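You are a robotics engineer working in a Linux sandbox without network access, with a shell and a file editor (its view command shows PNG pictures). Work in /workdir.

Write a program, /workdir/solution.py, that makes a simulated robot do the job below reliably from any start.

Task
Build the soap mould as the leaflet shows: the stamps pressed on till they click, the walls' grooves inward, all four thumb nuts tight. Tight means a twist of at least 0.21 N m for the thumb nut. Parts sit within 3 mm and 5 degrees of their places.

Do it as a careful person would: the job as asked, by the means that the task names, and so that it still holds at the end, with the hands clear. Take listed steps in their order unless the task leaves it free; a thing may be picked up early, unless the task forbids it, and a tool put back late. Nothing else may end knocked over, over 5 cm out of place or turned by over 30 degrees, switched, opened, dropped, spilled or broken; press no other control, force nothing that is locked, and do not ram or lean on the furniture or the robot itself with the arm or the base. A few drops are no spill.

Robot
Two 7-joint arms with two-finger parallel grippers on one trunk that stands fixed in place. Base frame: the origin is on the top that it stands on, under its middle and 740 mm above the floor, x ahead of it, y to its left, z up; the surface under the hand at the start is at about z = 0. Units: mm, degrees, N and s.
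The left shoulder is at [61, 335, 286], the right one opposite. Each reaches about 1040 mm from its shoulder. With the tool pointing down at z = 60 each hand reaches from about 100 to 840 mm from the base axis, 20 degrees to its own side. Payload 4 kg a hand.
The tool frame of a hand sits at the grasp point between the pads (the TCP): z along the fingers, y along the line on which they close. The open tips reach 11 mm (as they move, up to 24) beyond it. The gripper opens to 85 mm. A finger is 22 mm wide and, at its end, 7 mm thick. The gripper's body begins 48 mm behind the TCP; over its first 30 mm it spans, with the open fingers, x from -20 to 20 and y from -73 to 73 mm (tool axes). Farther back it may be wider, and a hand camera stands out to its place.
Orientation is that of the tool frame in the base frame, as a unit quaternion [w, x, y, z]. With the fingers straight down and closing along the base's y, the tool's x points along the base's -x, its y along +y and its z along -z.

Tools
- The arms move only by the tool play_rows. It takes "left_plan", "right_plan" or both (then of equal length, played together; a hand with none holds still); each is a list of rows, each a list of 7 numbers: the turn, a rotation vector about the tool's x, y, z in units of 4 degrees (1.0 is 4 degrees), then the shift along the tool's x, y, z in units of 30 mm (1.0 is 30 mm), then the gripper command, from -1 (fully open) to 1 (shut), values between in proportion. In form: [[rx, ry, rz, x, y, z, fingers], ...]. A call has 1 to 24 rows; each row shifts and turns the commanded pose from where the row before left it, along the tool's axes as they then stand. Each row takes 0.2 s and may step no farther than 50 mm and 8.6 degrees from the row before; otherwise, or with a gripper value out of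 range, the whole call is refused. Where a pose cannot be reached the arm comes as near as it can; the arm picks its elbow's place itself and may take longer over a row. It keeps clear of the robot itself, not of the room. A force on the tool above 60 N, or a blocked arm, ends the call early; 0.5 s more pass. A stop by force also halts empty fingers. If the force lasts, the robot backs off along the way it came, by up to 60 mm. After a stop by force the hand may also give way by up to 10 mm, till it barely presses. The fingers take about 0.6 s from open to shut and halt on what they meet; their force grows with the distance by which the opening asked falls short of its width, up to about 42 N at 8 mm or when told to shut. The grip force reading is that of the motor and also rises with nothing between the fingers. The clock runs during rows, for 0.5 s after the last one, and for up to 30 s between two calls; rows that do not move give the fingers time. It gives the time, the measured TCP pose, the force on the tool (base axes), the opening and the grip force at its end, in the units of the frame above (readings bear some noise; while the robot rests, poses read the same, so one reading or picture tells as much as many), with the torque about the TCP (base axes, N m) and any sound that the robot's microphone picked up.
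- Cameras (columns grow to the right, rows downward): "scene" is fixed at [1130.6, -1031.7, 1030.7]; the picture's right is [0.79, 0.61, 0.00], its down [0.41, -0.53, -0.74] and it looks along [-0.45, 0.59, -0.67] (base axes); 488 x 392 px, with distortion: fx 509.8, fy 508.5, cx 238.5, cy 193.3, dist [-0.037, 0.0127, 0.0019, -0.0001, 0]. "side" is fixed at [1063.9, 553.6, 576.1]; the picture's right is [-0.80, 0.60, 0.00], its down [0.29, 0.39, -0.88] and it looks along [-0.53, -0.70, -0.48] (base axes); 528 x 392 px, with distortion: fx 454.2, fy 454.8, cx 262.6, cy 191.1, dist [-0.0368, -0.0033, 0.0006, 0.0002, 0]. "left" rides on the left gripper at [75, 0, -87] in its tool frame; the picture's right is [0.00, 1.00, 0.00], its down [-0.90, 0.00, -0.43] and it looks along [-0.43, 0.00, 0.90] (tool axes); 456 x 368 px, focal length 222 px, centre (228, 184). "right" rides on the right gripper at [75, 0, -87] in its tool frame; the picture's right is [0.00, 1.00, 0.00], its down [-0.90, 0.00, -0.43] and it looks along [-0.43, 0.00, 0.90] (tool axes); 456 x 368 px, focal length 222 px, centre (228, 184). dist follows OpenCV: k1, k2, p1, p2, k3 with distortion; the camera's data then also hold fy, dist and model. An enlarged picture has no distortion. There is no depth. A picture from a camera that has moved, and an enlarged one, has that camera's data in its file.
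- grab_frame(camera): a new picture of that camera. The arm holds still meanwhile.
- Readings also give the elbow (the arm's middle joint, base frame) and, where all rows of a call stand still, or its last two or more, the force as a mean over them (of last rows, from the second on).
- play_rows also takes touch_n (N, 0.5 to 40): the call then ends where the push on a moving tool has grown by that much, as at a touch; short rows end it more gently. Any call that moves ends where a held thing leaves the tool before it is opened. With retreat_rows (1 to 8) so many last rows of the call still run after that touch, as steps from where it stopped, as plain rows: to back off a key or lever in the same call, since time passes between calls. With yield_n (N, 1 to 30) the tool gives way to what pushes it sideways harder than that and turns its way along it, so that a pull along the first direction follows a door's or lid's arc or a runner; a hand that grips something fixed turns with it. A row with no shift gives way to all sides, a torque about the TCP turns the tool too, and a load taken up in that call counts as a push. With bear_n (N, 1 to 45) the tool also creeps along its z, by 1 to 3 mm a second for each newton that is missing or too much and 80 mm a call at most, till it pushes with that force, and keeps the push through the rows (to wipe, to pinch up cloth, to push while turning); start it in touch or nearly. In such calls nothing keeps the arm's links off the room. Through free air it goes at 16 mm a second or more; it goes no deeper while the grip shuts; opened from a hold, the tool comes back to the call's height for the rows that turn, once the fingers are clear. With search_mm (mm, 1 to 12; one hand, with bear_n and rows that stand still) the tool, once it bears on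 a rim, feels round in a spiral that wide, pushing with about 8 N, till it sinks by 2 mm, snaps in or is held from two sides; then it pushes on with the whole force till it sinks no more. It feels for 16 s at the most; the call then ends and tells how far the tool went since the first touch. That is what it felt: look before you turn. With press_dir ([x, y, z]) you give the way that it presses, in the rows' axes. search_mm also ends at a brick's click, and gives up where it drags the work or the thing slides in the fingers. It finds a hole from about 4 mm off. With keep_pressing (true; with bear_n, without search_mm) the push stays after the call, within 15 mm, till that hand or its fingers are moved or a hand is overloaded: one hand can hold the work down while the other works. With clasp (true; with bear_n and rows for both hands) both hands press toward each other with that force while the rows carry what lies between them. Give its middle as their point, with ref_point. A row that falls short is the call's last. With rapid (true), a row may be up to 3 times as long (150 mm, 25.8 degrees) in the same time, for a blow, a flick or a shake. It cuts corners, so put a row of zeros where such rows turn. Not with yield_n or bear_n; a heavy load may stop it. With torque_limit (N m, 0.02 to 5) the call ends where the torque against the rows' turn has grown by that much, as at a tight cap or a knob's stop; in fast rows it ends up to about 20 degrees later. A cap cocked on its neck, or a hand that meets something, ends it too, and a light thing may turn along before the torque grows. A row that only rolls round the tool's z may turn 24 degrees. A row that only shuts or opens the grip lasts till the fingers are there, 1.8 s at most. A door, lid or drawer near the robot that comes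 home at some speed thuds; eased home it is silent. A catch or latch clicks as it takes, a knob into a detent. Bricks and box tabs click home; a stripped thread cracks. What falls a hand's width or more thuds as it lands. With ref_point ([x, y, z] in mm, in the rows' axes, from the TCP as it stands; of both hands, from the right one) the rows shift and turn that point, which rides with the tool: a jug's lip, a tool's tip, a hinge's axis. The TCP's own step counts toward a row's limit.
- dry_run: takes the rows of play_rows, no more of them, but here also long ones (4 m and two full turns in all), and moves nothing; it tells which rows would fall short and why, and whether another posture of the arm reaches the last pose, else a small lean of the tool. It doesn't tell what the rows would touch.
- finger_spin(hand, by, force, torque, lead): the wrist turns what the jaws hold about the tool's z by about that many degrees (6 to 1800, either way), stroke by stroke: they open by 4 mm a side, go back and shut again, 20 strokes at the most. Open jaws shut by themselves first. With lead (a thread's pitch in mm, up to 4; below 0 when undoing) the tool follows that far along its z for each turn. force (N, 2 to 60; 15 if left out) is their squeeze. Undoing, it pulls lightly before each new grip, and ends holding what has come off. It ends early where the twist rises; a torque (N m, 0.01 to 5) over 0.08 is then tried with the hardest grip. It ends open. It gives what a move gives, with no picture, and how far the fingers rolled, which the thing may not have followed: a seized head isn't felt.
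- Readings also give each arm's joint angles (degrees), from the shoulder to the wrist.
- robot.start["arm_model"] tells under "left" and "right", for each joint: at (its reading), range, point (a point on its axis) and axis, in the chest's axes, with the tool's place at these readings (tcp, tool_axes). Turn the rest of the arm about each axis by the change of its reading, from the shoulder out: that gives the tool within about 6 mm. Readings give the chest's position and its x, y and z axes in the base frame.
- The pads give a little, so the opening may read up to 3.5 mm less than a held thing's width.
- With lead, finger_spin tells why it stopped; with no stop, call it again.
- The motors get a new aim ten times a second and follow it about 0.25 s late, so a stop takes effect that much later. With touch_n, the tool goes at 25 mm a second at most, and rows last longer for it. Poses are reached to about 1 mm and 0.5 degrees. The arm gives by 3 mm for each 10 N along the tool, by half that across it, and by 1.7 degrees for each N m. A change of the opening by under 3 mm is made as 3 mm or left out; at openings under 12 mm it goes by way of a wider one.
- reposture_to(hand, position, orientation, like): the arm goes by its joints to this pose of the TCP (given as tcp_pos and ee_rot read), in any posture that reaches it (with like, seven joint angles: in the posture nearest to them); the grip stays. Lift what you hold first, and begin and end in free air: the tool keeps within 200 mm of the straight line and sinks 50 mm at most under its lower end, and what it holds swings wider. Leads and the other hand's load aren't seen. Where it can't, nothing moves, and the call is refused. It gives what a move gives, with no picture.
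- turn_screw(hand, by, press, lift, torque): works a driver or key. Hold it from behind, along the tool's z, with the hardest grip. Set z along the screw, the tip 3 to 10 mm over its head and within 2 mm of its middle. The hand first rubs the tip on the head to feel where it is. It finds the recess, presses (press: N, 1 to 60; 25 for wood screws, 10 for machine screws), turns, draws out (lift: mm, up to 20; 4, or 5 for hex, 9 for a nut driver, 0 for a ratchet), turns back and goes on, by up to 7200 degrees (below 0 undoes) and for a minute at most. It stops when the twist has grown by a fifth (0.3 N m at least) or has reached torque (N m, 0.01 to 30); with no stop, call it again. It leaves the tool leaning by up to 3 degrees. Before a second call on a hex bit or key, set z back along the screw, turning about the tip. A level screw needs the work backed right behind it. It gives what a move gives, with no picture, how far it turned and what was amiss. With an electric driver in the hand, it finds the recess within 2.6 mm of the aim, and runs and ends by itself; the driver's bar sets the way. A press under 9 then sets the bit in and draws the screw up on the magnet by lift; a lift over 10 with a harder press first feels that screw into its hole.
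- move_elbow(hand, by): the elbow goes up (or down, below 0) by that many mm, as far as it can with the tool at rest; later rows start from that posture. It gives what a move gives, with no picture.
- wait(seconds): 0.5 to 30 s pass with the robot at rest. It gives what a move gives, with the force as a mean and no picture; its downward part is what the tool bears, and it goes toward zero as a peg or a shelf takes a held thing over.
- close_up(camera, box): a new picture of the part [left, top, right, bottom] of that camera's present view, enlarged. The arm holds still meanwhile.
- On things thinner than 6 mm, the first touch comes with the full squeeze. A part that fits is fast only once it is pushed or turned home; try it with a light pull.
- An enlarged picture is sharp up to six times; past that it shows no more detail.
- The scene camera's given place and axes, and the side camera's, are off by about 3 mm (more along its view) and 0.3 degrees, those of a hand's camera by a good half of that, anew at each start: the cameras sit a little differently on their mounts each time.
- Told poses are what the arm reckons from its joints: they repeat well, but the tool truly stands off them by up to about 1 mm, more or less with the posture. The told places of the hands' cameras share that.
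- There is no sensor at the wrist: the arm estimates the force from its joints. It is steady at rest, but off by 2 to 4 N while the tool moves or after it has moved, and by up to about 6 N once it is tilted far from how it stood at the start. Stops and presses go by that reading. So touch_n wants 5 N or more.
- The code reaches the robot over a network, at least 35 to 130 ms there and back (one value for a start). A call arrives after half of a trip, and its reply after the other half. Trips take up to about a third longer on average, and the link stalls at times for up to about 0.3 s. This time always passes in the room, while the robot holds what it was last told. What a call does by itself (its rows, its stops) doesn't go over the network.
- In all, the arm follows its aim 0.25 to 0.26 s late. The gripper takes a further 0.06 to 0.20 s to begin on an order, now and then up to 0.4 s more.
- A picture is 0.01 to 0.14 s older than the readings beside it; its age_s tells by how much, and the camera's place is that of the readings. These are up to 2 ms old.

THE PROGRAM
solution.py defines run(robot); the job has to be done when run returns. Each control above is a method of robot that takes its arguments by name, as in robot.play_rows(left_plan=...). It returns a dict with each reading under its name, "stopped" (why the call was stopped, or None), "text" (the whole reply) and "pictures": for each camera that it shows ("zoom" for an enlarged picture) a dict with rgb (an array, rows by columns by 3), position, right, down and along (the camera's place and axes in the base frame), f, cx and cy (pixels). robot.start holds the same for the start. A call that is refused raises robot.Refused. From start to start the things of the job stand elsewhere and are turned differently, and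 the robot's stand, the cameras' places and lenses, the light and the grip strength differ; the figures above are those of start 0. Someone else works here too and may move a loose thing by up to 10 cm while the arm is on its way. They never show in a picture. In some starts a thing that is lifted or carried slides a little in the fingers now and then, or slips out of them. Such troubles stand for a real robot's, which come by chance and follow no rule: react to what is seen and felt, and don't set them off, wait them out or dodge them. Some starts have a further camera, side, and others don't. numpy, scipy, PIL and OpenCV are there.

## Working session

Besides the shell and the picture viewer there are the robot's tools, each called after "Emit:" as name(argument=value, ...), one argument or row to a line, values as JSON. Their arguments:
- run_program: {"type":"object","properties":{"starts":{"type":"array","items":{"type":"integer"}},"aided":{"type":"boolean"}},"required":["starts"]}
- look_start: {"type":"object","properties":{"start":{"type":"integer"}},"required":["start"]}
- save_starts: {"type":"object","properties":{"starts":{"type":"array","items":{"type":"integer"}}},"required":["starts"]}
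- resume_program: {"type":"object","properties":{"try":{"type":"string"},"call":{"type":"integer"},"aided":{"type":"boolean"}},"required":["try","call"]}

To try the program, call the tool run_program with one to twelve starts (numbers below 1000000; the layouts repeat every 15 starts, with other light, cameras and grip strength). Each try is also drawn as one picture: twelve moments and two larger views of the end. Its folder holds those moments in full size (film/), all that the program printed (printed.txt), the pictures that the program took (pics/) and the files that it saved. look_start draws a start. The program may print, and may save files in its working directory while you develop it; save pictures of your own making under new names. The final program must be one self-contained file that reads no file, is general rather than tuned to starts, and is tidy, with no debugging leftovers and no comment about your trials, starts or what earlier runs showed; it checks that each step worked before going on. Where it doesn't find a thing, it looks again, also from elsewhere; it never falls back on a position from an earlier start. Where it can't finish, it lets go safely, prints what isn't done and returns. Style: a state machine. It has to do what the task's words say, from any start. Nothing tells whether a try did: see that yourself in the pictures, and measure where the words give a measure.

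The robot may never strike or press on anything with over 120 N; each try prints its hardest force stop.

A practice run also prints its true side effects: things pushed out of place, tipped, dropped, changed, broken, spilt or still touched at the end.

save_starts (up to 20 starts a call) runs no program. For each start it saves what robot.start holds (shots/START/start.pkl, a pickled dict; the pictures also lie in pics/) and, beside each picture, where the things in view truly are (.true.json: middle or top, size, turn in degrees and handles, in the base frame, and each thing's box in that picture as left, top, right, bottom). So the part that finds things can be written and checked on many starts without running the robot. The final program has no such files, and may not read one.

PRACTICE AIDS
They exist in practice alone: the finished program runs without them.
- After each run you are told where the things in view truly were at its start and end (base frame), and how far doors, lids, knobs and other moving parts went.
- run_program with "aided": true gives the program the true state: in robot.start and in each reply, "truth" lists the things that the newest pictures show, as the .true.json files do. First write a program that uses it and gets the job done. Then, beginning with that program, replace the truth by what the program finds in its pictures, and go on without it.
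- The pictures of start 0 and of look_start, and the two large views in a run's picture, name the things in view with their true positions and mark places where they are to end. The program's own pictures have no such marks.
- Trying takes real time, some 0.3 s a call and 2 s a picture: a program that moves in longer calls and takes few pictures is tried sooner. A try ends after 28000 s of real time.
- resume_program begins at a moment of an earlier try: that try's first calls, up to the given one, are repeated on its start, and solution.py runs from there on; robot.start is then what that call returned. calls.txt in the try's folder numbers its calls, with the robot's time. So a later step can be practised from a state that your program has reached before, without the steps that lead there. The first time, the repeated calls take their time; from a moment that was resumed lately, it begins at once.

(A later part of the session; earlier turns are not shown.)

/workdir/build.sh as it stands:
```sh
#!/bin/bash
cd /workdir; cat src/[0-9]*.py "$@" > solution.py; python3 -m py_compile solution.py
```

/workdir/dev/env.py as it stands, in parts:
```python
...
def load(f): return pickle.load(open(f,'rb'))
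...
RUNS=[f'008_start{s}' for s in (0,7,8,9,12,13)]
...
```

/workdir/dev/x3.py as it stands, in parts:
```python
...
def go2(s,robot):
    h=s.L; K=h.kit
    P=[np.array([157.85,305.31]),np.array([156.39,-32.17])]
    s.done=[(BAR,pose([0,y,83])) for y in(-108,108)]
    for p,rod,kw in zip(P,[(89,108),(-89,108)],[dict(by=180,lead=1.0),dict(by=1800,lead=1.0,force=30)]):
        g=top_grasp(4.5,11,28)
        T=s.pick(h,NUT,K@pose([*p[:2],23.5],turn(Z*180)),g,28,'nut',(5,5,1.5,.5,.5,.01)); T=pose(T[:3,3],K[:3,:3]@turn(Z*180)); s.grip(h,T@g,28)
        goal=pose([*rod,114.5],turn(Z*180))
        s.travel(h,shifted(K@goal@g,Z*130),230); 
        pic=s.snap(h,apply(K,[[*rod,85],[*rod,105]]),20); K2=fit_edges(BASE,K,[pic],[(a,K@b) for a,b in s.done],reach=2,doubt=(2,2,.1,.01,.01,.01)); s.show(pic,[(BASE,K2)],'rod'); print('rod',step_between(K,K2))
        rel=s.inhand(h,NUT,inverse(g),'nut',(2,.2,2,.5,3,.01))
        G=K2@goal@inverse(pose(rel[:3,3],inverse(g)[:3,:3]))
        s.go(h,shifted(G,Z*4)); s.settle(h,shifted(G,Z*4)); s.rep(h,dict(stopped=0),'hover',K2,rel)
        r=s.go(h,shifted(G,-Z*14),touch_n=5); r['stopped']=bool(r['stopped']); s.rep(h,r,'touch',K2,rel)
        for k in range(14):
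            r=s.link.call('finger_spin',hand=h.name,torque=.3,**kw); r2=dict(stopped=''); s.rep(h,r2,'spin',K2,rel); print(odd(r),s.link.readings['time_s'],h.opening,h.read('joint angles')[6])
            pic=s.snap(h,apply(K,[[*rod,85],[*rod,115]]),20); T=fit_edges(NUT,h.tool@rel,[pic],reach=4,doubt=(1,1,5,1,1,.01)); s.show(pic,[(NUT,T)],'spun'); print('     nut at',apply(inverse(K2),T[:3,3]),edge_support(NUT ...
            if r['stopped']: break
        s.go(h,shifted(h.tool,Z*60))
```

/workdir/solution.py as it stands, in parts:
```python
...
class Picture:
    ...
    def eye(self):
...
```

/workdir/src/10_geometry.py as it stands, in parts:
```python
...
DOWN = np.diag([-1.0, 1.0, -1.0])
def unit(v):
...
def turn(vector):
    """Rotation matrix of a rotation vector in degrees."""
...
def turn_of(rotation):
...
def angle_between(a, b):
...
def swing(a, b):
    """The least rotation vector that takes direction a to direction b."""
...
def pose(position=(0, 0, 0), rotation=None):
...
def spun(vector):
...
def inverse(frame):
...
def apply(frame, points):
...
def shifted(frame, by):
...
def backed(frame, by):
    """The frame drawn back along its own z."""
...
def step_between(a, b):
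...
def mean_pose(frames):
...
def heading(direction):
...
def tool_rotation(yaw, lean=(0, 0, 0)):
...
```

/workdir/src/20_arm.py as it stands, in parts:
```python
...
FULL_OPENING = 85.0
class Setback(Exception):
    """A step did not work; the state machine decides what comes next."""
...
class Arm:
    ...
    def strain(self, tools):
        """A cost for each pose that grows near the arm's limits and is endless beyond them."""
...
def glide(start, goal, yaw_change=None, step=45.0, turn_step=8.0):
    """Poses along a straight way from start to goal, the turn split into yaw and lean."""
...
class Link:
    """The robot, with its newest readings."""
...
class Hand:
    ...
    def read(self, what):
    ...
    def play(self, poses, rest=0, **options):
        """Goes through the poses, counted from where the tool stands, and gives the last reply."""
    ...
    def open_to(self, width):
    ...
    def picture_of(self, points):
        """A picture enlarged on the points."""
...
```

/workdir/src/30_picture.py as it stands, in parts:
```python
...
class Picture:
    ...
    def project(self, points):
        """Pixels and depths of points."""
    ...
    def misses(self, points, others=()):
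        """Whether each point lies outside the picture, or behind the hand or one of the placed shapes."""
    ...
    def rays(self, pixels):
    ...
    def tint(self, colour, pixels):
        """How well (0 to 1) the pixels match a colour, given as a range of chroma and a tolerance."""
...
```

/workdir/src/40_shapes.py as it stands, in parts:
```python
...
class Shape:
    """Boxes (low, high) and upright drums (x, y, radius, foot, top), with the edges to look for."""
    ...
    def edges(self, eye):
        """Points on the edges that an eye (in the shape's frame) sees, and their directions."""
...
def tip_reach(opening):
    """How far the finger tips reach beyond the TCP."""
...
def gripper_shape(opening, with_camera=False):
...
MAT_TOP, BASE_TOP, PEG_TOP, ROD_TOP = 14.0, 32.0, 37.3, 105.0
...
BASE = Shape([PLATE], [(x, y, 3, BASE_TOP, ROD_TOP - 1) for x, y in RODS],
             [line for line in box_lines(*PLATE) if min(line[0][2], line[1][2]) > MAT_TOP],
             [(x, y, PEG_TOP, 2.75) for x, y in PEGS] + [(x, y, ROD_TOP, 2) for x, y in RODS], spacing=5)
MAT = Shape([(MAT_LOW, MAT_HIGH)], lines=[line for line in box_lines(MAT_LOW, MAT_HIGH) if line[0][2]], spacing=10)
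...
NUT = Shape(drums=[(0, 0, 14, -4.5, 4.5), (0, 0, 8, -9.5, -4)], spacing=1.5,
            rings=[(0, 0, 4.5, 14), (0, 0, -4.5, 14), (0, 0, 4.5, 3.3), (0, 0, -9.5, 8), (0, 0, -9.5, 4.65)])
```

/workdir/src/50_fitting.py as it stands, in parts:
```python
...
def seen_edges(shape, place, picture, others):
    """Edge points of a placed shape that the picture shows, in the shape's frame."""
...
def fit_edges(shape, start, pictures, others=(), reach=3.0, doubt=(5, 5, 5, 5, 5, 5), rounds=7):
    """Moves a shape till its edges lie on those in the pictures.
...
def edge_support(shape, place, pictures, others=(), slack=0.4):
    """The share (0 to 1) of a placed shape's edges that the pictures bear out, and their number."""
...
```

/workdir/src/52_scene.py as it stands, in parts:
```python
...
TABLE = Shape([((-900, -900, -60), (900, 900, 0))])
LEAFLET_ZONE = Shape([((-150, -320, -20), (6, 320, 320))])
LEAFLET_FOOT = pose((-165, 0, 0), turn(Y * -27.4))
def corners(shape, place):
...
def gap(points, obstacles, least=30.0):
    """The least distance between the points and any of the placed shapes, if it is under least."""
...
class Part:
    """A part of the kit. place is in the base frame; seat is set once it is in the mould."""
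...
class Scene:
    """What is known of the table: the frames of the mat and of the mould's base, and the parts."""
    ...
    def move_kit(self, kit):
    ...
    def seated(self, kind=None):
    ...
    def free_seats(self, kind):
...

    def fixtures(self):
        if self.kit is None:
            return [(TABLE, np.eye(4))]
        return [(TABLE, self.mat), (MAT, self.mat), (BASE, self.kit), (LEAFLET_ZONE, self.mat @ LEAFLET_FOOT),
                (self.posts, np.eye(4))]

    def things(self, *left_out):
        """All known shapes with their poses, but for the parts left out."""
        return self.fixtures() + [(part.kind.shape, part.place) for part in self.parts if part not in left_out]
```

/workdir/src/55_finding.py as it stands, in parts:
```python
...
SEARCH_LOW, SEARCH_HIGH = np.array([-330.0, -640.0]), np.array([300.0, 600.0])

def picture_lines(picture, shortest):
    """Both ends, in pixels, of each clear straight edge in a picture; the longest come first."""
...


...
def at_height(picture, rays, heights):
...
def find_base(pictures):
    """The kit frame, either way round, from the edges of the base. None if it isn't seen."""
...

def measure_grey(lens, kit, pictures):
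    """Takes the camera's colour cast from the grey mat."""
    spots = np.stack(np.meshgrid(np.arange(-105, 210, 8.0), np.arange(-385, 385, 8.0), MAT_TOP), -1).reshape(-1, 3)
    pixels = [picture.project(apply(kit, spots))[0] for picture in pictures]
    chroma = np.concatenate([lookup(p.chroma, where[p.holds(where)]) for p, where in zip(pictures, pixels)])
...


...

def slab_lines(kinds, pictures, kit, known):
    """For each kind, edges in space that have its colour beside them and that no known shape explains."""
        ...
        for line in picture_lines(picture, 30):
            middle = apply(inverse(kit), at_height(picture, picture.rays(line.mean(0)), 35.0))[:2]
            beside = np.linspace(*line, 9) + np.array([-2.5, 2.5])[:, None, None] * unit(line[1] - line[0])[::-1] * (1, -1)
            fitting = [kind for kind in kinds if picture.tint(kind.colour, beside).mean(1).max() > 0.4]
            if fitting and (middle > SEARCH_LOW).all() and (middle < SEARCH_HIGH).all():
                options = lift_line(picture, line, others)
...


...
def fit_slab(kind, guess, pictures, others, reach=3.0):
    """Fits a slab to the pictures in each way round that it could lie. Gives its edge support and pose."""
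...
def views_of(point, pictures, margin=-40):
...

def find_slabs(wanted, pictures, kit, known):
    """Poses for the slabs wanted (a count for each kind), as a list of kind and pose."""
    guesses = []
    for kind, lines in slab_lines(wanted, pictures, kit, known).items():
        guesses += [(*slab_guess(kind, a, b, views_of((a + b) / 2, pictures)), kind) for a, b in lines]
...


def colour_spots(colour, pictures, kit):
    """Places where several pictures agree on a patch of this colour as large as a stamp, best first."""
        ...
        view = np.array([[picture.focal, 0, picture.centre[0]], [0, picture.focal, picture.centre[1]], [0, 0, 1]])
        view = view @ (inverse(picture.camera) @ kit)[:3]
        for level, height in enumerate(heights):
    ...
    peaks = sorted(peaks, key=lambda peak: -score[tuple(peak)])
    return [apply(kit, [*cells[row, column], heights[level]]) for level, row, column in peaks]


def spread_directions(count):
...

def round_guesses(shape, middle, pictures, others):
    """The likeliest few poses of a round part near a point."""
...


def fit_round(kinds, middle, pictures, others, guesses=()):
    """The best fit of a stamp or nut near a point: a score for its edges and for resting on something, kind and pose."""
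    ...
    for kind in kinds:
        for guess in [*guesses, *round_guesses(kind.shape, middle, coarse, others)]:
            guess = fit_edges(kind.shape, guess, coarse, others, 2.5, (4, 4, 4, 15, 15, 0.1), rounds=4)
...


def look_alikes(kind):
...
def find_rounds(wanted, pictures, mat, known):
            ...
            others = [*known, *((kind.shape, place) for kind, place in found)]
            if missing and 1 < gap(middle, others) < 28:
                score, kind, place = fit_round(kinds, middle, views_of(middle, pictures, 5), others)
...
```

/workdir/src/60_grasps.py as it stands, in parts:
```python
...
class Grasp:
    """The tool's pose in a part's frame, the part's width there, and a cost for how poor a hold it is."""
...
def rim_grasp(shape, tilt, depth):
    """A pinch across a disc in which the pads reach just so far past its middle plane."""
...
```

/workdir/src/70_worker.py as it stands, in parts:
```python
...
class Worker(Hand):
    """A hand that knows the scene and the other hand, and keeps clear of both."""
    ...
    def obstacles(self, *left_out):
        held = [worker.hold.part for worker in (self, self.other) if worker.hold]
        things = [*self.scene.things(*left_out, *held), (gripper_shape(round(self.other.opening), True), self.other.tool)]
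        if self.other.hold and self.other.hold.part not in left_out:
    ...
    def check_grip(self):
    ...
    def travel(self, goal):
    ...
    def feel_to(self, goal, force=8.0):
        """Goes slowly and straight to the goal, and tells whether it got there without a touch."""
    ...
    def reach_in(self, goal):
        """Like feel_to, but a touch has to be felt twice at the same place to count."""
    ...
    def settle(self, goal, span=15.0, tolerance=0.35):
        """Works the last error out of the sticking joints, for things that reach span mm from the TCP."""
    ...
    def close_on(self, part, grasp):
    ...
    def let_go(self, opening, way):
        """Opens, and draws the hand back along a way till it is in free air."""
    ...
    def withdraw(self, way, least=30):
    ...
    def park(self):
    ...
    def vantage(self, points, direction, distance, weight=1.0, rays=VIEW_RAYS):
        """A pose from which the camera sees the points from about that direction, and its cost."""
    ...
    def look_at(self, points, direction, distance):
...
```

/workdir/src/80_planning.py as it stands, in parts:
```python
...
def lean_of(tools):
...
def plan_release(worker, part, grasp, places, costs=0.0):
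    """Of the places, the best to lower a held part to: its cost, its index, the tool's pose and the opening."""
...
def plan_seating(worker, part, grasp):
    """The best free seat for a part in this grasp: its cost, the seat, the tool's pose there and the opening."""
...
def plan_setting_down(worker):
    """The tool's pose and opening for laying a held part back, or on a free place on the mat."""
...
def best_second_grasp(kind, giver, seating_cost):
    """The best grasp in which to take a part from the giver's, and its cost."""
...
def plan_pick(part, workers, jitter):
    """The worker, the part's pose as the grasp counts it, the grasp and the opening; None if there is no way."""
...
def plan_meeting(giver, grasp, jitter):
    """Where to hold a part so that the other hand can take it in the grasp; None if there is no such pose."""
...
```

View /workdir/v/m.png

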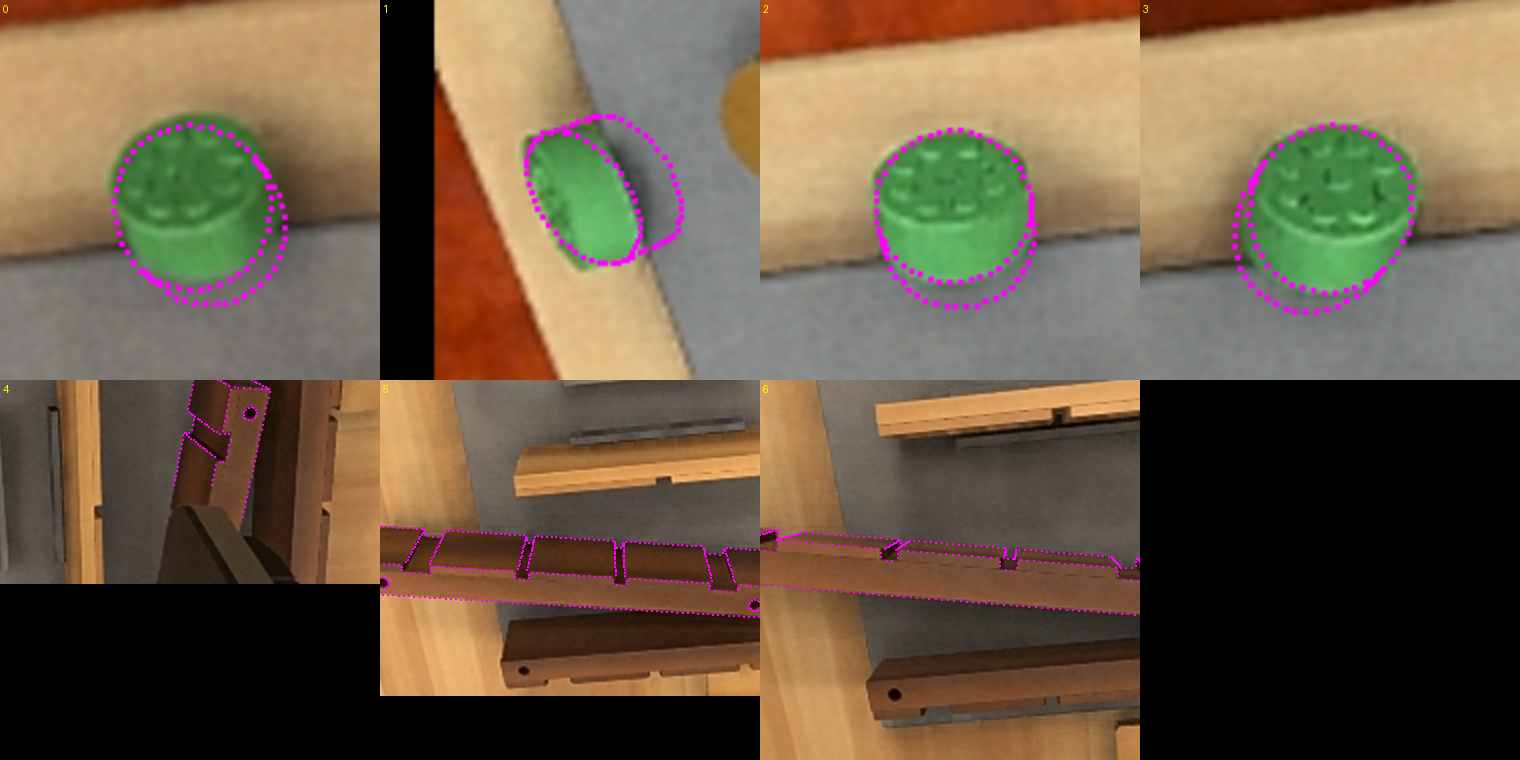

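```bash
cd /workdir; python3 - <<'E'
s=open('/workdir/src/55_finding.py').read()
a=s.index('def round_guesses'); b=s.index('def fit_round(')
s=s[:a]+'''def round_guesses(kind, middle, pictures, others):
    """The likeliest few poses of a round part near a point, by its edges and the colour within them."""
    shifts = np.stack(np.meshgrid(*[np.arange(-3, 3.1, 1.5)] * 2, np.arange(-6, 6.1, 2.0)), -1).reshape(-1, 3)
    pictures = [picture for picture in pictures if not picture.misses(middle[None], others)[0]]
    moves = [(picture.project(middle + shifts)[0] - picture.project(middle)[0])[:, None] for picture in pictures]
    guesses = []
    for axis in spread_directions(140):
        place = pose(middle, turn(swing(Z, axis)))
        marks, count = np.zeros(len(shifts)), 10
        for picture, move in zip(pictures, moves):
            points, tangents = (half[::2] for half in kind.shape.edges(apply(inverse(place), picture.eye)))
            pixels, ahead, within = picture.project(apply(place, [points, points + 0.1 * tangents, 0.9 * points]))[0]
            marks += (picture.marks(pixels + move, ahead - pixels) + 0.5 * picture.tint(kind.colour, within + move)).sum(1)
            count += len(pixels)
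        guesses.append((marks.max() / count, shifted(place, shifts[marks.argmax()])))
    kept = []
    for _, place in sorted(guesses, key=lambda guess: -guess[0]):
        if len(kept) < 3 and all(abs(place[:3, 2] @ other[:3, 2]) < 0.9 for other in kept):
            kept.append(place)
    return kept


'''+s[b:]
s=s.replace("round_guesses(kind.shape, middle, coarse, others)","round_guesses(kind, middle, coarse, others)")
s=s.replace('''def picture_lines(''','''def within_search(point, mat):
    spot = apply(inverse(mat), point)[:2]
    return (SEARCH_LOW < spot).all() and (spot < SEARCH_HIGH).all() and gap(point, [(LEAFLET_ZONE, mat @ LEAFLET_FOOT)]) > 0


def picture_lines(''')
s=s.replace("def slab_lines(kinds, pictures, kit, known)","def slab_lines(kinds, pictures, mat, known)")
s=s.replace("            middle = apply(inverse(kit), at_height(picture, picture.rays(line.mean(0)), 35.0))[:2]\n","")
s=s.replace("if fitting and (middle > SEARCH_LOW).all() and (middle < SEARCH_HIGH).all():","if fitting and within_search(at_height(picture, picture.rays(line.mean(0)), 35.0), mat):")
s=s.replace("def find_slabs(wanted, pictures, kit, known)","def find_slabs(wanted, pictures, mat, known)").replace("slab_lines(wanted, pictures, kit, known)","slab_lines([kind for kind in SLABS if wanted[kind]], pictures, mat, known)")
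s=s.replace("if missing and 1 < gap(middle, others) < 28:","if missing and 1 < gap(middle, others) < 28 and within_search(middle, mat):")
s=s.replace("def colour_spots(colour, pictures, kit)","def colour_spots(colour, pictures, mat)").replace("(inverse(picture.camera) @ kit)[:3]","(inverse(picture.camera) @ mat)[:3]").replace("apply(kit, [*cells[row","apply(mat, [*cells[row")
s=s.replace("def measure_grey(lens, kit, pictures)","def measure_grey(lens, mat, pictures)").replace("apply(kit, spots)","apply(mat, spots)")
open('/workdir/src/55_finding.py','w').write(s)
s=open('/workdir/src/52_scene.py').read()
a=s.index('    def fixtures')
s=s[:a]+'''    def things(self, *left_out):
        """The shapes of what is on the table with their poses, but for the parts left out."""
        if self.kit is None:
            return [(TABLE, np.eye(4))]
        parts = [(part.kind.shape, part.place) for part in self.parts if part not in left_out]
        return [(TABLE, self.mat), (MAT, self.mat), (BASE, self.kit), *parts]

    def obstacles(self, *left_out):
        zones = [] if self.mat is None else [(LEAFLET_ZONE, self.mat @ LEAFLET_FOOT)]
        return [*self.things(*left_out), *zones, (self.posts, np.eye(4))]
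'''
open('/workdir/src/52_scene.py','w').write(s)
for f in('70_worker','80_planning'):
    s=open(f'/workdir/src/{f}.py').read().replace('scene.things(','scene.obstacles('); open(f'/workdir/src/{f}.py','w').write(s)
E
cat > src/90_job.py <<'E'

# ---------------------------------------------------------------- the job

FIRST_LOOKS = [(420, -90), (420, 90), (520, -250), (520, 250), (330, 0)]
STATIONS = [(x, y) for row, y in enumerate(range(-480, 481, 160)) for x in ((-20, 170), (170, -20))[row % 2]]
SURVEY_BOX, SURVEY_RAY = (76, 0, 380, 245), unit([(-0.17, 0, 1)])
FINGER_BOXES = ((88, 207, 184, 285), (272, 207, 368, 285))
ENTRY_OFFSETS = [(0, 0), (0.9, 0), (-0.9, 0), (0, 0.9), (0, -0.9), (1.7, 0), (-1.7, 0)]
NUT_TORQUE, NUT_PITCH = 0.3, 1.0
MOST_SETBACKS = 8


def directions_round(axis, count, slope=0.55):
    """Directions evenly spread round the upright, the first toward the axis."""
    return [unit(Z + slope * turn(Z * (heading(axis) + 360 * index / count)) @ X) for index in range(count)]


def seat_error(part, kit):
    """How far a part is from its seat, in mm and in degrees."""
    place = inverse(kit @ part.seat) @ part.place
    if part.kind.is_round:
        return np.linalg.norm(place[:3, 3]), angle_between(place[:3, 2], Z)
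    return np.linalg.norm(place[:3, 3]), min(np.linalg.norm(turn_of((place @ twin)[:3, :3])) for twin in part.kind.twins)


class Job:
    """The state machine: each state is a method that gives the next state."""

    def __init__(self, robot):
        self.link = Link(robot)
        self.workers = left, right = [Worker(self.link, name) for name in ("left", "right")]
        self.scene = left.scene = right.scene = Scene([left.arm, right.arm])
        left.other, right.other = right, left
        self.worker, self.part = right, None
        self.setbacks = self.surveys = self.reviews = 0
        self.random = np.random.default_rng(0)

    def run(self):
        state = self.find_mould
        while state:
            try:
                state = state()
            except Setback as setback:
                print(f"Setback: {setback}.")
                self.setbacks += 1
                state = self.recover if self.setbacks <= MOST_SETBACKS else self.finish

    def jitter(self, count):
        """Noise for the planners' costs, so that a step that failed is tried in another way."""
        return self.random.uniform(0, 6 * min(self.setbacks, 4), count)

    def use(self, worker):
        worker.other.park()
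        self.worker = worker
        return worker

    def best_placed(self, point):
        """The worker that has a point most easily in reach."""
        tools = [pose(point + Z * 100, tool_rotation(yaw)) for yaw in range(0, 360, 45)]
        return min(self.workers, key=lambda worker: worker.arm.strain(tools).min() + 3 * (worker is not self.worker))

    def find_mould(self):
        """Looks over the table for the mould's base, then calibrates both cameras on it."""
        for worker in self.workers:
            worker.open_to(FULL_OPENING)
            worker.move(glide(worker.tool, shifted(worker.tool, Z * max(400 - worker.tool[2, 3], 0))))
        worker, pictures = self.use(self.worker), []
        for x, y in FIRST_LOOKS:
            worker.travel(pose((x, y, 400), tool_rotation(worker.arm.side * -20)))
            pictures.append(worker.picture([0, 0, *worker.lens.size]))
            kit = find_base(pictures[-2:])
            if kit is not None:
                break
        else:
            raise Setback("the mould's base is not in sight")
        self.scene.mat = self.scene.kit = max((kit, kit @ spun(Z * 180)),
                                              key=lambda mat: edge_support(MAT, mat, pictures, slack=4)[0])
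        kits = [self.calibrate(self.use(hand)) for hand in (worker, worker.other)]
        self.scene.mat = self.scene.kit = mean_pose(kits)
        return self.survey

    def calibrate(self, worker):
        pictures = []
        for yaw in (0, -90, -180):
            rotation = tool_rotation(heading(self.scene.kit[:3, 0]) + worker.arm.side * (yaw - 30))
            aim = worker.lens.mount[:3, 3] + 330 * SURVEY_RAY[0]
            worker.travel(pose(apply(self.scene.kit, Z * BASE_TOP) - rotation @ aim, rotation))
            pictures.append(worker.picture(SURVEY_BOX))
        kit = calibrate(worker.lens, self.scene.kit, pictures, [worker.picture(box) for box in FINGER_BOXES])
        if edge_support(BASE, kit, pictures)[0] < 0.45:
            self.scene.kit = None
            raise Setback(f"the {worker.name} camera does not show the base clearly")
        measure_grey(worker.lens, kit, pictures)
        return kit

    def survey(self):
        """Takes pictures all over the table, each time from other places, and finds the loose parts in them."""
        scene, pictures = self.scene, []
        shift = self.random.uniform(-45, 45, 2) * (self.surveys > 0)
        self.surveys += 1
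        for worker in (self.worker, self.worker.other):
            self.use(worker).open_to(FULL_OPENING)
            stations = [station for station in STATIONS if (station[1] + 40 * worker.arm.side) * worker.arm.side > 0]
            for station in stations[::int(worker.arm.side)]:
                _, tool = worker.vantage(apply(scene.mat, [[*(station + shift), MAT_TOP]]), Z, 380, 0.1, SURVEY_RAY)
                if tool is not None:
                    worker.travel(tool)
                    pictures.append(worker.picture(SURVEY_BOX))
        self.find_kit_again(pictures)
        before, scene.parts = scene.parts, scene.seated()
        wanted = {kind: len(scene.free_seats(kind)) for step in STEPS for kind in step}
        for find in (find_slabs, find_rounds):
            for kind, place in find(wanted, pictures, scene.mat, scene.things()):
                same = [part for part in before if part.inspected and part.kind.colour == kind.colour
                        and np.linalg.norm(part.place[:3, 3] - place[:3, 3]) < 3]
                scene.parts.append(Part(same[0].kind if same else kind, place, inspected=bool(same)))
        return self.choose

    def find_kit_again(self, pictures):
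        scene = self.scene
        inside = [(part.kind.shape, part.place) for part in scene.seated()]
        kit = fit_edges(BASE, scene.kit, pictures, inside, 3, (3, 3, 0.3, 0.05, 0.05, 1))
        if edge_support(BASE, kit, pictures, inside, 0.8)[0] < 0.45:
            kit = find_base(views_of(scene.kit[:3, 3], pictures))
            if kit is None:
                raise Setback("the mould's base is not in sight")
            kit = max((kit, kit @ spun(Z * 180)), key=lambda option: option[:3, 0] @ scene.kit[:3, 0])
        scene.move_kit(kit)

    def choose(self):
        """Takes the next part of the first step of the leaflet that is not done."""
        for step in STEPS:
            parts = [part for part in self.scene.parts if part.kind in step and not part.home
                     and (part.seat is not None or self.scene.free_seats(part.kind))]
            if parts:
                parts.sort(key=lambda part: (part.seat is None, self.best_placed(part.place[:3, 3]) is not self.worker,
                                             self.random.random() * self.setbacks))
                self.part = parts[0]
                return self.inspect if self.part.seat is None else self.fasten
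            lacking = [kind.name for kind in step if self.scene.free_seats(kind)]
            if lacking:
                raise Setback(f"no {lacking[0]} is in sight")
        return self.review

    def inspect(self):
        """Looks closely at the part from several sides to learn just how it lies."""
        part, others = self.part, self.scene.things(self.part)
        worker = self.use(self.best_placed(part.place[:3, 3]))
        worker.open_to(FULL_OPENING)
        if part.kind.is_round:
            outline = part.place[:3, 3] + corners(Shape([(-np.full(3, 20), np.full(3, 20))]), np.eye(4))
            pictures = [worker.look_at(outline, way, 200) for way in directions_round(part.place[:3, 2], 3)]
            score, part.kind, place = fit_round(look_alikes(part.kind), part.place[:3, 3], pictures, others, [part.place])
        else:
            pictures = []
            for way in directions_round(np.cross(Z, part.place[:3, 0]), 2):
                pictures.append(worker.look_at(corners(part.kind.shape, part.place), way, 240))
                if part.kind in SLABS[:2]:
                    pictures.append(worker.picture_of(corners(Shape([((-35, -11, -23), (35, 11, 23))]), part.place)))
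            score, place = fit_slab(part.kind, part.place, pictures, others)
        if score < 0.5:
            raise Setback(f"the {part.kind.name} is not where it was")
        part.place, part.inspected = place, True
        return self.pick if any(part.kind in step for step in self.open_steps()[:1]) else self.choose

    def open_steps(self):
        return [step for step in STEPS if sum(part.home and part.kind in step for part in self.scene.parts)
                < sum(len(kind.seats) for kind in step)]

    def pick(self):
        """Grips the part, after a last look at it between the open fingers, and lifts it."""
        part, shape = self.part, self.part.kind.shape
        plan = plan_pick(part, [self.worker, self.worker.other], self.jitter)
        if plan is None:
            raise Setback(f"the {part.kind.name} leaves no room for the fingers")
        worker, part.place, grasp, opening = plan
        self.use(worker).open_to(opening)
        worker.travel(backed(part.place @ grasp.tool, APPROACH))
        part.place = self.aim_at(part, part.place, self.scene.things(part))
        self.take(worker, part, grasp)
        worker.withdraw(Z)
        return self.carry

    def aim_at(self, part, place, others, doubt=0.7):
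        """The part's pose as the working hand sees it now, where that agrees with the pose known."""
        shape = part.kind.shape
        picture = self.worker.picture_of(corners(shape, place))
        turns = np.array([2, 2, 0.01] if part.kind.is_round else [1, 0.3, 0.5])
        seen = fit_edges(shape, place, [picture], others, 3, np.r_[1, 1, 1, turns] * doubt)
        if edge_support(shape, seen, [picture], others)[0] < 0.45:
            raise Setback(f"the {part.kind.name} is not where it was")
        return seen

    def take(self, worker, part, grasp):
        goal = part.place @ grasp.tool
        if not worker.reach_in(goal):
            raise Setback(f"the fingers met something on their way to the {part.kind.name}")
        worker.settle(goal, tolerance=0.7)
        worker.close_on(part, grasp)
        if part.kind.is_round:
            worker.hold.grasp = grasp
        else:
            worker.hold.grasp = Grasp(inverse(part.place) @ worker.tool, grasp.width)

    def look_at_hold(self):
        """Measures how the part sits in the fingers."""
        worker = self.worker
        worker.check_grip()
        kind, grasp = worker.hold.part.kind, worker.hold.grasp
        picture = worker.picture_of(corners(kind.shape, worker.held_place))
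        support, tool = fit_held(kind, grasp, picture)
        if support < 0.45:
            raise Setback(f"the {kind.name} is not clearly seen in the fingers")
        worker.hold.grasp = Grasp(tool, grasp.width)

    def carry(self):
        """Decides whether this hand can put the part in, or the other one has to take it."""
        self.look_at_hold()
        _, seat, _, _ = plan_seating(self.worker, self.part, self.worker.hold.grasp)
        return self.hand_over if seat is None else self.insert

    def hand_over(self):
        """Holds the part out for the other hand, which takes it from its upper side."""
        giver, receiver, part = self.worker, self.worker.other, self.part
        _, grasp = best_second_grasp(part.kind, giver.hold.grasp,
                                     functools.cache(lambda grasp: plan_seating(receiver, part, grasp)[0]))
        meeting = None if grasp is None else plan_meeting(giver, grasp, self.jitter)
        if meeting is None:
            raise Setback(f"the {part.kind.name} cannot be handed over")
        giver.travel(meeting @ giver.hold.grasp.tool)
        self.look_at_hold()
        receiver.open_to(grasp.width + 12)
        receiver.travel(backed(giver.held_place @ grasp.tool, 110))
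        self.worker, place = receiver, giver.held_place
        others = [(gripper_shape(round(giver.opening), True), giver.tool)]
        for back in (APPROACH, None):
            giver.check_grip()
            place = self.aim_at(part, place, others, 1.5)
            if back and not receiver.reach_in(backed(place @ grasp.tool, back)):
                raise Setback("the hands touched")
        origin, part.place = part.place, place
        try:
            self.take(receiver, part, grasp)
        finally:
            part.place = origin
        giver.hold = None
        giver.let_go(giver.opening + RELEASE_ROOMS[0][0], -giver.tool[:3, 2])
        giver.feel_to(backed(giver.tool, 60), 15)
        giver.park()
        return self.carry

    def look_at_base(self, points):
        """The kit frame as the working hand sees it now."""
        worker, scene = self.worker, self.scene
        picture = worker.picture_of(points)
        others = [(part.kind.shape, part.place) for part in scene.seated()]
        if worker.hold:
            others.append((worker.hold.part.kind.shape, worker.held_place))
        kit = fit_edges(BASE, scene.kit, [picture], others, 3, (2, 2, 0.2, 0.02, 0.02, 0.5))
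        if edge_support(BASE, kit, [picture], others, 0.6)[0] < 0.4:
            raise Setback("the mould's base is not where it was")
        scene.move_kit(kit)

    def insert(self):
        """Brings the part over its seat and lowers it, feeling for the way in."""
        worker, part, scene, kind = self.worker, self.part, self.scene, self.part.kind
        _, seat, tool, opening = plan_seating(worker, part, worker.hold.grasp)
        target = inverse(scene.kit) @ tool @ inverse(worker.hold.grasp.tool)
        outlook = backed(shifted(tool, (scene.kit[:3, 3] - tool[:3, 3]) * (0.4, 0.4, 0) + Z * 60), 110)
        worker.travel(outlook)
        self.look_at_base(corners(BASE, scene.kit))
        entry = kind.entry - kind.halt
        worker.travel(shifted(scene.kit @ target @ worker.hold.grasp.tool, Z * (entry + 20)))
        self.link.heard = ""
        for attempt, offset in enumerate(ENTRY_OFFSETS):
            if attempt % 3 == 0:
                self.look_at_hold()
            goal = scene.kit @ target @ pose((*offset, 0)) @ worker.hold.grasp.tool
            worker.move(glide(worker.tool, shifted(goal, Z * (entry + 3))))
            worker.settle(shifted(goal, Z * (entry + 3)), kind.shape.high[0])
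            if self.lower(goal):
                break
            worker.feel_to(shifted(worker.tool, Z * (goal[2, 3] + entry + 4 - worker.tool[2, 3])), 25)
        else:
            raise Setback(f"the {kind.name} does not go in")
        worker.let_go(opening, unit(Z - worker.tool[:3, 2]) if kind.is_round else Z)
        part.seat, part.place = seat, scene.kit @ target
        return self.fasten

    def lower(self, goal):
        """Lowers the held part till it rests, and tells whether that is at the goal."""
        worker, height = self.worker, math.inf
        for force in (7, 9, 12):
            worker.feel_to(shifted(goal, -Z * 2.5), force)
            before, height = height, worker.tool[2, 3] - goal[2, 3]
            if height < 1.2 or before - height < 2:
                break
            worker.move([shifted(worker.tool, Z * 2)])
        return height < 1.2

    def fasten(self):
        return self.press if self.part.kind in STAMPS else self.tighten if self.part.kind is NUTS else self.confirm

    def over_part(self, grasp):
        """Brings the better placed hand above the seated part, for a grasp from straight above."""
        part = self.part
        for worker in (self.worker, self.worker.other):
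            _, _, tool, _ = plan_release(worker, part, grasp, [part.place])
            if tool is not None:
                self.use(worker).travel(backed(tool, APPROACH))
                return worker, tool
        raise Setback(f"the {part.kind.name} in the mould is out of reach")

    def press(self):
        """Presses the stamp down with the shut finger tips till it clicks."""
        if "snap" not in self.link.heard:
            worker, tool = self.over_part(Grasp(pose(Z * (6 + tip_reach(0)), DOWN), 0))
            worker.open_to(0)
            worker.feel_to(shifted(tool, -Z * 4), 6)
            for force in (30, 45):
                if "snap" not in self.link.heard:
                    worker.play([], rest=20, bear_n=force)
            worker.withdraw(Z, APPROACH)
        if "snap" not in self.link.heard:
            self.part.seat = None
            raise Setback(f"the {self.part.kind.name} did not click")
        self.link.heard = ""
        return self.done

    def tighten(self):
        """Runs the nut down its rod till the twist is well over what counts as tight."""
        part = self.part
        grasp = Grasp(*rim_grasp(NUT, 0, 6.5))
        self.worker.open_to(grasp.width + 14)
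        worker, tool = self.over_part(grasp)
        worker.open_to(grasp.width + 14)
        part.place = self.aim_at(part, tool @ inverse(grasp.tool), self.scene.things(part))
        goal = pose(apply(part.place, grasp.tool[:3, 3]), tool[:3, :3])
        if not worker.reach_in(goal):
            raise Setback("the fingers met something on their way to the thumb nut")
        worker.settle(goal)
        for _ in range(5):
            reply = self.link.call("finger_spin", hand=worker.name, by=1800, force=30, torque=NUT_TORQUE, lead=NUT_PITCH)
            tight = "rose to the torque" in reply["text"]
            if tight or "nothing" in reply["text"]:
                break
        part.place = shifted(part.place, Z * (worker.tool[2, 3] - goal[2, 3]))
        worker.let_go(grasp.width + 14, Z)
        if not tight:
            raise Setback("the thumb nut did not come tight")
        return self.confirm

    def confirm(self):
        """Looks whether the part sits in its seat."""
        part, scene, worker = self.part, self.scene, self.worker
        worker.open_to(FULL_OPENING)
        outline = corners(part.kind.shape, part.place)
        pictures = [worker.look_at(outline, way, 240) for way in directions_round(part.place[:3, 1], 2, 0.35)]
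        doubt = (2, 2, 2, 2, 2, 0.01 if part.kind.is_round else 2)
        part.place = fit_edges(part.kind.shape, part.place, pictures, scene.things(part), 2.5, doubt)
        support = edge_support(part.kind.shape, part.place, pictures, scene.things(part))[0]
        distance, angle = seat_error(part, scene.kit)
        if support < 0.4 or distance > 2.7 or angle > 4:
            part.seat = None
            raise Setback(f"the {part.kind.name} does not sit right")
        return self.done

    def done(self):
        part = self.part
        if part.kind in STAMPS:
            part.place = self.scene.kit @ part.seat
        part.home, self.setbacks = True, 0
        return self.choose

    def review(self):
        return self.finish

    def free_hands(self):
        """Lays down what a hand holds, and brings both hands into free air."""
        for worker in sorted(self.workers, key=lambda worker: worker.hold is not None):
            if worker.hold and worker.opening < max(worker.hold.grasp.width - 5, 1.5):
                worker.hold = None
            if not worker.hold:
                worker.let_go(min(worker.opening + 10, FULL_OPENING), -worker.tool[:3, 2])
                worker.park()
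                continue
            worker.withdraw(Z)
            tool, opening = plan_setting_down(worker)
            if tool is None:
                raise Setback(f"there is no place to lay the {worker.hold.part.kind.name} down")
            worker.travel(shifted(tool, Z * APPROACH))
            worker.reach_in(shifted(tool, -Z * 2))
            worker.let_go(opening, -worker.tool[:3, 2])

    def recover(self):
        self.free_hands()
        return self.find_mould if self.scene.kit is None else self.survey

    def finish(self):
        """Leaves the hands clear, and tells what is not done."""
        try:
            self.free_hands()
            for worker in self.workers:
                worker.park()
        except Setback as setback:
            print(f"The hands could not be cleared: {setback}.")
        for kind in itertools.chain(*STEPS):
            lacking = len(kind.seats) - sum(part.home for part in self.scene.seated(kind))
            if lacking:
                print(f"Not done: {lacking} of {len(kind.seats)}, {kind.name}.")
        if not self.open_steps():
            print("The mould is built.")


def run(robot):
    Job(robot).run()
E
cat >> src/55_finding.py <<'E'


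def fit_held(kind, grasp, picture):
    """How a part sits between the pads: its edge support, and the tool's pose in the part's frame.

    The pads leave it free to slide along them and to turn about the line on which they close.
    """
    expected = picture.tool @ inverse(grasp.tool)
    doubt = np.abs(grasp.tool[:3, 1]) ** 2
    doubt = np.r_[2.0 - 1.8 * doubt, 0.5 + 2.5 * doubt] * (1, 1, 1, 1, 1, 0.01 if kind.is_round else 1)
    place = fit_edges(kind.shape, expected, [picture], (), 2.5, doubt, rounds=9)
    return edge_support(kind.shape, place, [picture])[0], inverse(place) @ picture.tool
E
cat > dev/dbg.py <<'E'

import pickle, time, os, io, json
np.set_printoptions(precision=2, suppress=True, linewidth=200)
CFG=json.load(open('/workdir/dev/cfg.json'))
KINDS={k.name:k for st in STEPS for k in st}
class Pk(pickle.Pickler):
    def persistent_id(s,o):
        if isinstance(o,Kind): return ('k',o.name)
        if isinstance(o,np.ndarray) and o.shape==(4,4):
            for k in KINDS.values():
                for i,t in enumerate(k.seats):
                    if t is o: return ('s',k.name,i)
        for c in (Part,Hold,Grasp,Lens):
            if o is c: return ('c',c.__name__)
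class Un(pickle.Unpickler):
    def persistent_load(s,p): return KINDS[p[1]] if p[0]=='k' else KINDS[p[1]].seats[p[2]] if p[0]=='s' else globals()[p[1]]
G=dict(calls=0,n=0,state='',t0=time.time(),job=None,cpu=time.process_time())
LOG=open('log.txt','w',buffering=1)
def log(*a): print(*a,file=LOG)
def show(pic,items,tag,others=()):
    im=pic.rgb.copy()
    for sh,T in items:
        pts,_=seen_edges(sh,T,pic,others); uv=pic.project(apply(T,pts))[0]
        for u,v in np.round(uv).astype(int): im[max(v,0):v+1,max(u,0):u+1]=(255,0,255)
    G['n']+=1; cv2.imwrite(f"d{G['n']:03d}_{tag}.jpg",im[...,::-1],[1,92]); return G['n']
def dump(tag,**k):
    def conv(o):
        if isinstance(o,Picture): return ('pic',{a:b for a,b in o.data.items()},o.lens.mount,o.lens.fix,o.lens.grey,o.reading,o.opening)
        if isinstance(o,Shape): return ('shape',[n for n,v in globals().items() if v is o][:1] or o.boxes)
        if isinstance(o,Kind): return ('kind',o.name)
        if isinstance(o,(list,tuple)): return [conv(x) for x in o]
        return o
    pickle.dump({a:conv(b) for a,b in k.items()},open(f"p{G['n']:03d}_{tag}.pkl",'wb'))
_call=Link.call
def call(s,control,**k):
    G['calls']+=1; r=_call(s,control,**k)
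    odd=[l for l in r['text'].split('\n') if l and not l.startswith(('left_','right_','chest','time_s'))]
    if control!='close_up' and (odd or r['stopped']) and (control!='play_rows' or 'touch_n' not in k or any('heard' in l or 'left the' in l for l in odd) or CFG.get('verbose')):
        log('     ',G['calls'],control,'|'.join(odd)[:260])
    if 'truth' in r and r['truth']: G['truth']=r['truth']
    return r
Link.call=call
def kitpose(T):
    P=inverse(G['job'].scene.kit)@T; return f"{P[:3,3].round(1)} tilt {angle_between(P[:3,2],Z):.0f} yaw {heading(P[:3,0]):.1f}"
def hook(owner,name,after):
    f=owner[name] if isinstance(owner,dict) else getattr(owner,name)
    def g(*a,**k):
        r=f(*a,**k); after(r,*a,**k); return r
    g.__name__=name
    if isinstance(owner,dict): owner[name]=g
    else: setattr(owner,name,g)
def caller(n=3):
    import sys; return sys._getframe(n).f_code.co_name
def on_support(r,shape,place,pictures,others=(),slack=0.4):
    c=caller()
    if c in('aim_at','look_at_base','confirm','fit_held','review'):
        n=[show(p,[(shape,place)],c,others) for p in pictures]; log(f'    {c} d{n} support {r[0]:.2f}/{r[1]}',kitpose(place))
        if CFG.get('dump'): dump(c,shape=shape,place=place,pictures=pictures,others=others)
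hook(globals(),'edge_support',on_support)
def on_round(r,kinds,middle,pictures,others,guesses=()):
    if caller()=='inspect':
        n=[show(p,[(r[1].shape,r[2])],'insp',others) for p in pictures]; log(f'    inspect d{n} {r[1].name} {r[0]:.2f}',kitpose(r[2])); dump('insp',kinds=kinds,middle=middle,pictures=pictures,others=others,result=r,guesses=guesses)
hook(globals(),'fit_round',on_round)
def on_slab(r,kind,guess,pictures,others,**k):
    if caller()=='inspect':
        n=[show(p,[(kind.shape,r[1])],'insp',others) for p in pictures]; log(f'    inspect d{n} {kind.name} {r[0]:.2f}',kitpose(r[1])); dump('insp',kind=kind,guess=guess,pictures=pictures,others=others,result=r)
hook(globals(),'fit_slab',on_slab)
def on_find(r,wanted,pictures,mat,known):
    log('    found',len(r),'of',sum(v for k,v in wanted.items() if k.is_round==(r[0][0].is_round if r else True)),'; '.join(f"{k.name[:7]} {apply(inverse(mat),T[:3,3]).round()} {angle_between(T[:3,2],Z):.0f}" for k,T in r))
    if len(known)==3+len(G['job'].scene.seated()): G['n']+=1; dump('survey',pictures=pictures,mat=mat,known=known,wanted=[(k,v) for k,v in wanted.items()])
for n in('find_slabs','find_rounds'): hook(globals(),n,on_find)
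def gtxt(g): return f"grasp {g.tool[:3,3].round(1)} from {angle_between(g.tool[:3,2],-Z):.0f} w{g.width:.0f} c{g.cost:.0f}"
hook(globals(),'plan_pick',lambda r,*a: log('    pick',r and (r[0].name,gtxt(r[2]),'open',r[3],'lean',round(float(lean_of(r[1]@r[2].tool))))))
hook(globals(),'plan_meeting',lambda r,giver,grasp,j: log('    meet',gtxt(grasp),r is not None and (kitpose(r),lean_of([r@giver.hold.grasp.tool,r@grasp.tool]))))
hook(globals(),'fit_held',lambda r,kind,grasp,p: log('       held moved',step_between(inverse(grasp.tool),inverse(r[1])),'opening',p.opening))
hook(Job,'lower',lambda r,s,goal: log('    lower',r,step_between(goal,s.worker.tool),s.worker.read('ft_force')))
hook(Job,'calibrate',lambda r,s,w: log('    cal',w.name,step_between(np.eye(4),w.lens.fix),step_between(s.scene.kit,r),w.lens.grey))
hook(Worker,'reposture',lambda r,s,g: log('    REPOSTURE',s.name,s.read('joint angles')))
hook(Worker,'reach_in',lambda r,s,g: r or log('    reach_in failed',step_between(g,s.tool),s.read('ft_force')))
def save(job,state):
    b=io.BytesIO(); Pk(b).dump(dict(state=state,parts=job.scene.parts,mat=job.scene.mat,kit=job.scene.kit,part=job.part,worker=job.worker.name,heard=job.link.heard,n=G['n'],calls=G['calls'],readings={k:v for k,v in job.link.readings.items() if k!='pictures'},
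        hands=[(w.lens,w.hold,w.command) for w in job.workers],counts=(job.setbacks,job.surveys,job.reviews),shoulders=[w.arm.shoulder for w in job.workers]))
    G.setdefault('states',{})[G['calls'],state]=b.getvalue(); pickle.dump(G['states'],open('states.pkl','wb'))
def run(robot):
    state='find_mould'
    if CFG.get('resume'):
        S=pickle.load(open(f"/workdir/runs/{CFG['resume'][0]}/states.pkl",'rb')); key=[k for k in S if k[0]==CFG['resume'][1]][-1]
        d=Un(io.BytesIO(S[key])).load(); st=dict(d['readings']); st.update(robot.start)
        st['pictures']={n:dict(right=X,down=Y,along=Z,position=0*X,f=222,cx=228,cy=184,rgb=np.zeros((368,456,3))) for n in('left','right')}
        class R:
            start=st
            def __getattr__(s,n): return getattr(robot,n)
        job=Job(R()); sc=job.scene; sc.parts,sc.mat,sc.kit,job.part,job.link.heard=d['parts'],d['mat'],d['kit'],d['part'],d['heard']
        job.setbacks,job.surveys,job.reviews=d['counts']; G['n'],G['calls'],state=d['n'],d['calls'],d['state']
        for w,h in zip(job.workers,d['hands']):
            w.lens,w.hold,w.command=h
            if w.name==d['worker']: job.worker=w
    else: job=Job(robot)
    G['job']=job; state=getattr(job,state); total=0
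    while state:
        save(job,state.__name__)
        if state.__name__ not in('choose','done','fasten'): log(f"[{G['calls']} t{job.link.readings['time_s']:.0f} r{time.time()-G['t0']:.0f} c{time.process_time()-G['cpu']:.0f}] {state.__name__} {job.part.kind.name if job.part else ''} {job.worker.name}")
        if CFG.get('stop_at')==[state.__name__,job.part.kind.name if job.part else '']: break
        try: state=state()
        except Setback as e:
            print('Setback',G['calls'],e); log('  SETBACK',e); job.setbacks+=1; total+=1
            state=job.recover if job.setbacks<=MOST_SETBACKS else job.finish
            if total>CFG.get('max_setbacks',99): break
    print('home',sum(p.home for p in job.scene.parts),'setbacks',total,'real',round(time.time()-G['t0']))
E
echo '{"max_setbacks":1}' > dev/cfg.json; ./build.sh dev/dbg.py
cat > /tmp/a.py <<'E'
exec(open('/workdir/dev/env.py').read())
kinds={k.name:k for k in STAMPS+SLABS+[NUTS]}
for r,s in zip(RUNS,(0,7,8,9,12,13)):
    st=load(f'/workdir/shots/{s}/start.pkl')
    class Rb: start=st
    j=Job(Rb()); K,M,F=load(f'/tmp/found_{r}.pkl'); j.scene.kit=j.scene.mat=K; j.scene.parts=[Part(kinds[n],T) for n,T in F]
    print(r)
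    for p in j.scene.parts:
        if angle_between(p.place[:3,2],Z)<10 and s!=0: continue
        if not p.kind.is_round and p.place[2,2]<-.9: p.place=p.place@spun(Y*180)
        t=time.time(); pl=plan_pick(p,j.workers,j.jitter)
        if pl is None: print('  ',p.kind.name,'NONE',apply(inverse(K),p.place[:3,3]),round(angle_between(p.place[:3,2],Z)),round(time.time()-t,1)); continue
        w,T,g,o=pl; c=plan_seating(w,p,g)
        print(f"   {p.kind.name:14s} tilt {angle_between(p.place[:3,2],Z):3.0f} {w.name[0]} from {angle_between(g.tool[:3,2],-Z):3.0f} c{g.cost:.0f} open+{o-g.width:.0f} lean {lean_of(T@g.tool):.0f} seat {c[0]:.0f} {time.time()-t:.1f}s")
E
timeout 570 python3 -u /tmp/a.py | cut -c1-220
```

```text
008_start0
   short wall     tilt   0 r from   0 c0 open+16 lean 0 seat 1 0.1s
   long wall      tilt   0 r from   0 c0 open+16 lean 0 seat 0 0.1s
   clamp bar      tilt   1 l from   0 c0 open+16 lean 1 seat 1 0.1s
   cross divider  tilt   1 l from   0 c0 open+16 lean 1 seat 1 0.1s
   clamp bar      tilt   0 l from   0 c0 open+16 lean 0 seat 1 0.0s
   short wall     tilt   0 r from   0 c0 open+16 lean 0 seat 1 0.0s
   long wall      tilt   1 r from   0 c12 open+16 lean 1 seat 0 0.0s
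   cross divider  tilt   1 l from   0 c0 open+16 lean 1 seat 1 0.0s
   long divider   tilt   0 l from   0 c0 open+16 lean 0 seat 0 0.1s
   honey stamp    tilt   0 l from   0 c3 open+16 lean 0 seat 2 1.0s
   honey stamp    tilt  91 r from  90 c16 open+16 lean 1 seat inf 4.3s
   thumb nut      tilt  62 l from  90 c16 open+16 lean 28 seat inf 7.0s
   thumb nut      tilt   2 l from   0 c3 open+16 lean 2 seat 0 0.3s
   thumb nut      tilt  89 l from  90 c14 open+16 lean 1 seat inf 1.4s
   thumb nut      tilt   3 l from   0 c3 open+16 lean 3 seat 0 0.3s
   mint stamp     tilt  37 r from  30 c12 open+16 lean 7 seat 9 0.9s
   lavender stamp tilt   2 r from   0 c3 open+16 lean 2 seat 2 0.8s
   lavender stamp tilt  33 r from  15 c8 open+16 lean 18 seat 5 2.2s
008_start7
   thumb nut      tilt  36 l from  45 c16 open+16 lean 13 seat 10 0.2s
   lavender stamp tilt  47 r from  45 c16 open+16 lean 11 seat 12 0.4s
   lavender stamp tilt  50 r from  45 c16 open+16 lean 5 seat 12 0.7s
008_start8
   long wall      tilt  82 r from  90 c12 open+16 lean 9 seat inf 1.1s
   clamp bar      tilt   2 r from   0 c0 open+16 lean 2 seat 0 0.0s
   lavender stamp tilt  31 l from  30 c12 open+16 lean 23 seat 9 0.6s
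008_start9
   clamp bar      tilt   0 r from   0 c0 open+16 lean 0 seat 0 0.0s
   short wall NONE [ 106.78 -422.97    6.24] 89 0.0
   honey stamp    tilt  45 l from  15 c8 open+16 lean 30 seat 5 2.7s
   thumb nut      tilt  30 l from  15 c8 open+16 lean 15 seat 3 0.4s
   lavender stamp tilt  47 l from  45 c26 open+7 lean 32 seat 10 0.2s
008_start12
   honey stamp    tilt  37 l from  45 c16 open+16 lean 13 seat 12 0.5s
   honey stamp    tilt  39 r from  45 c16 open+16 lean 6 seat 12 0.4s
   thumb nut      tilt  36 l from  45 c14 open+16 lean 9 seat 10 0.2s
   thumb nut      tilt  38 l from  45 c14 open+7 lean 7 seat 10 0.2s
   thumb nut      tilt  92 l from  90 c14 open+16 lean 2 seat inf 3.0s
   lavender stamp tilt  41 r from   0 c3 open+16 lean 41 seat 2 2.3s
008_start13
   long wall      tilt  90 r from  90 c0 open+16 lean 0 seat inf 1.1s
   clamp bar      tilt   0 l from   0 c0 open+16 lean 0 seat 0 0.0s
   short wall     tilt   0 l from   0 c0 open+16 lean 0 seat 0 0.0s
   thumb nut      tilt  32 l from  45 c14 open+16 lean 13 seat 10 0.2s
```

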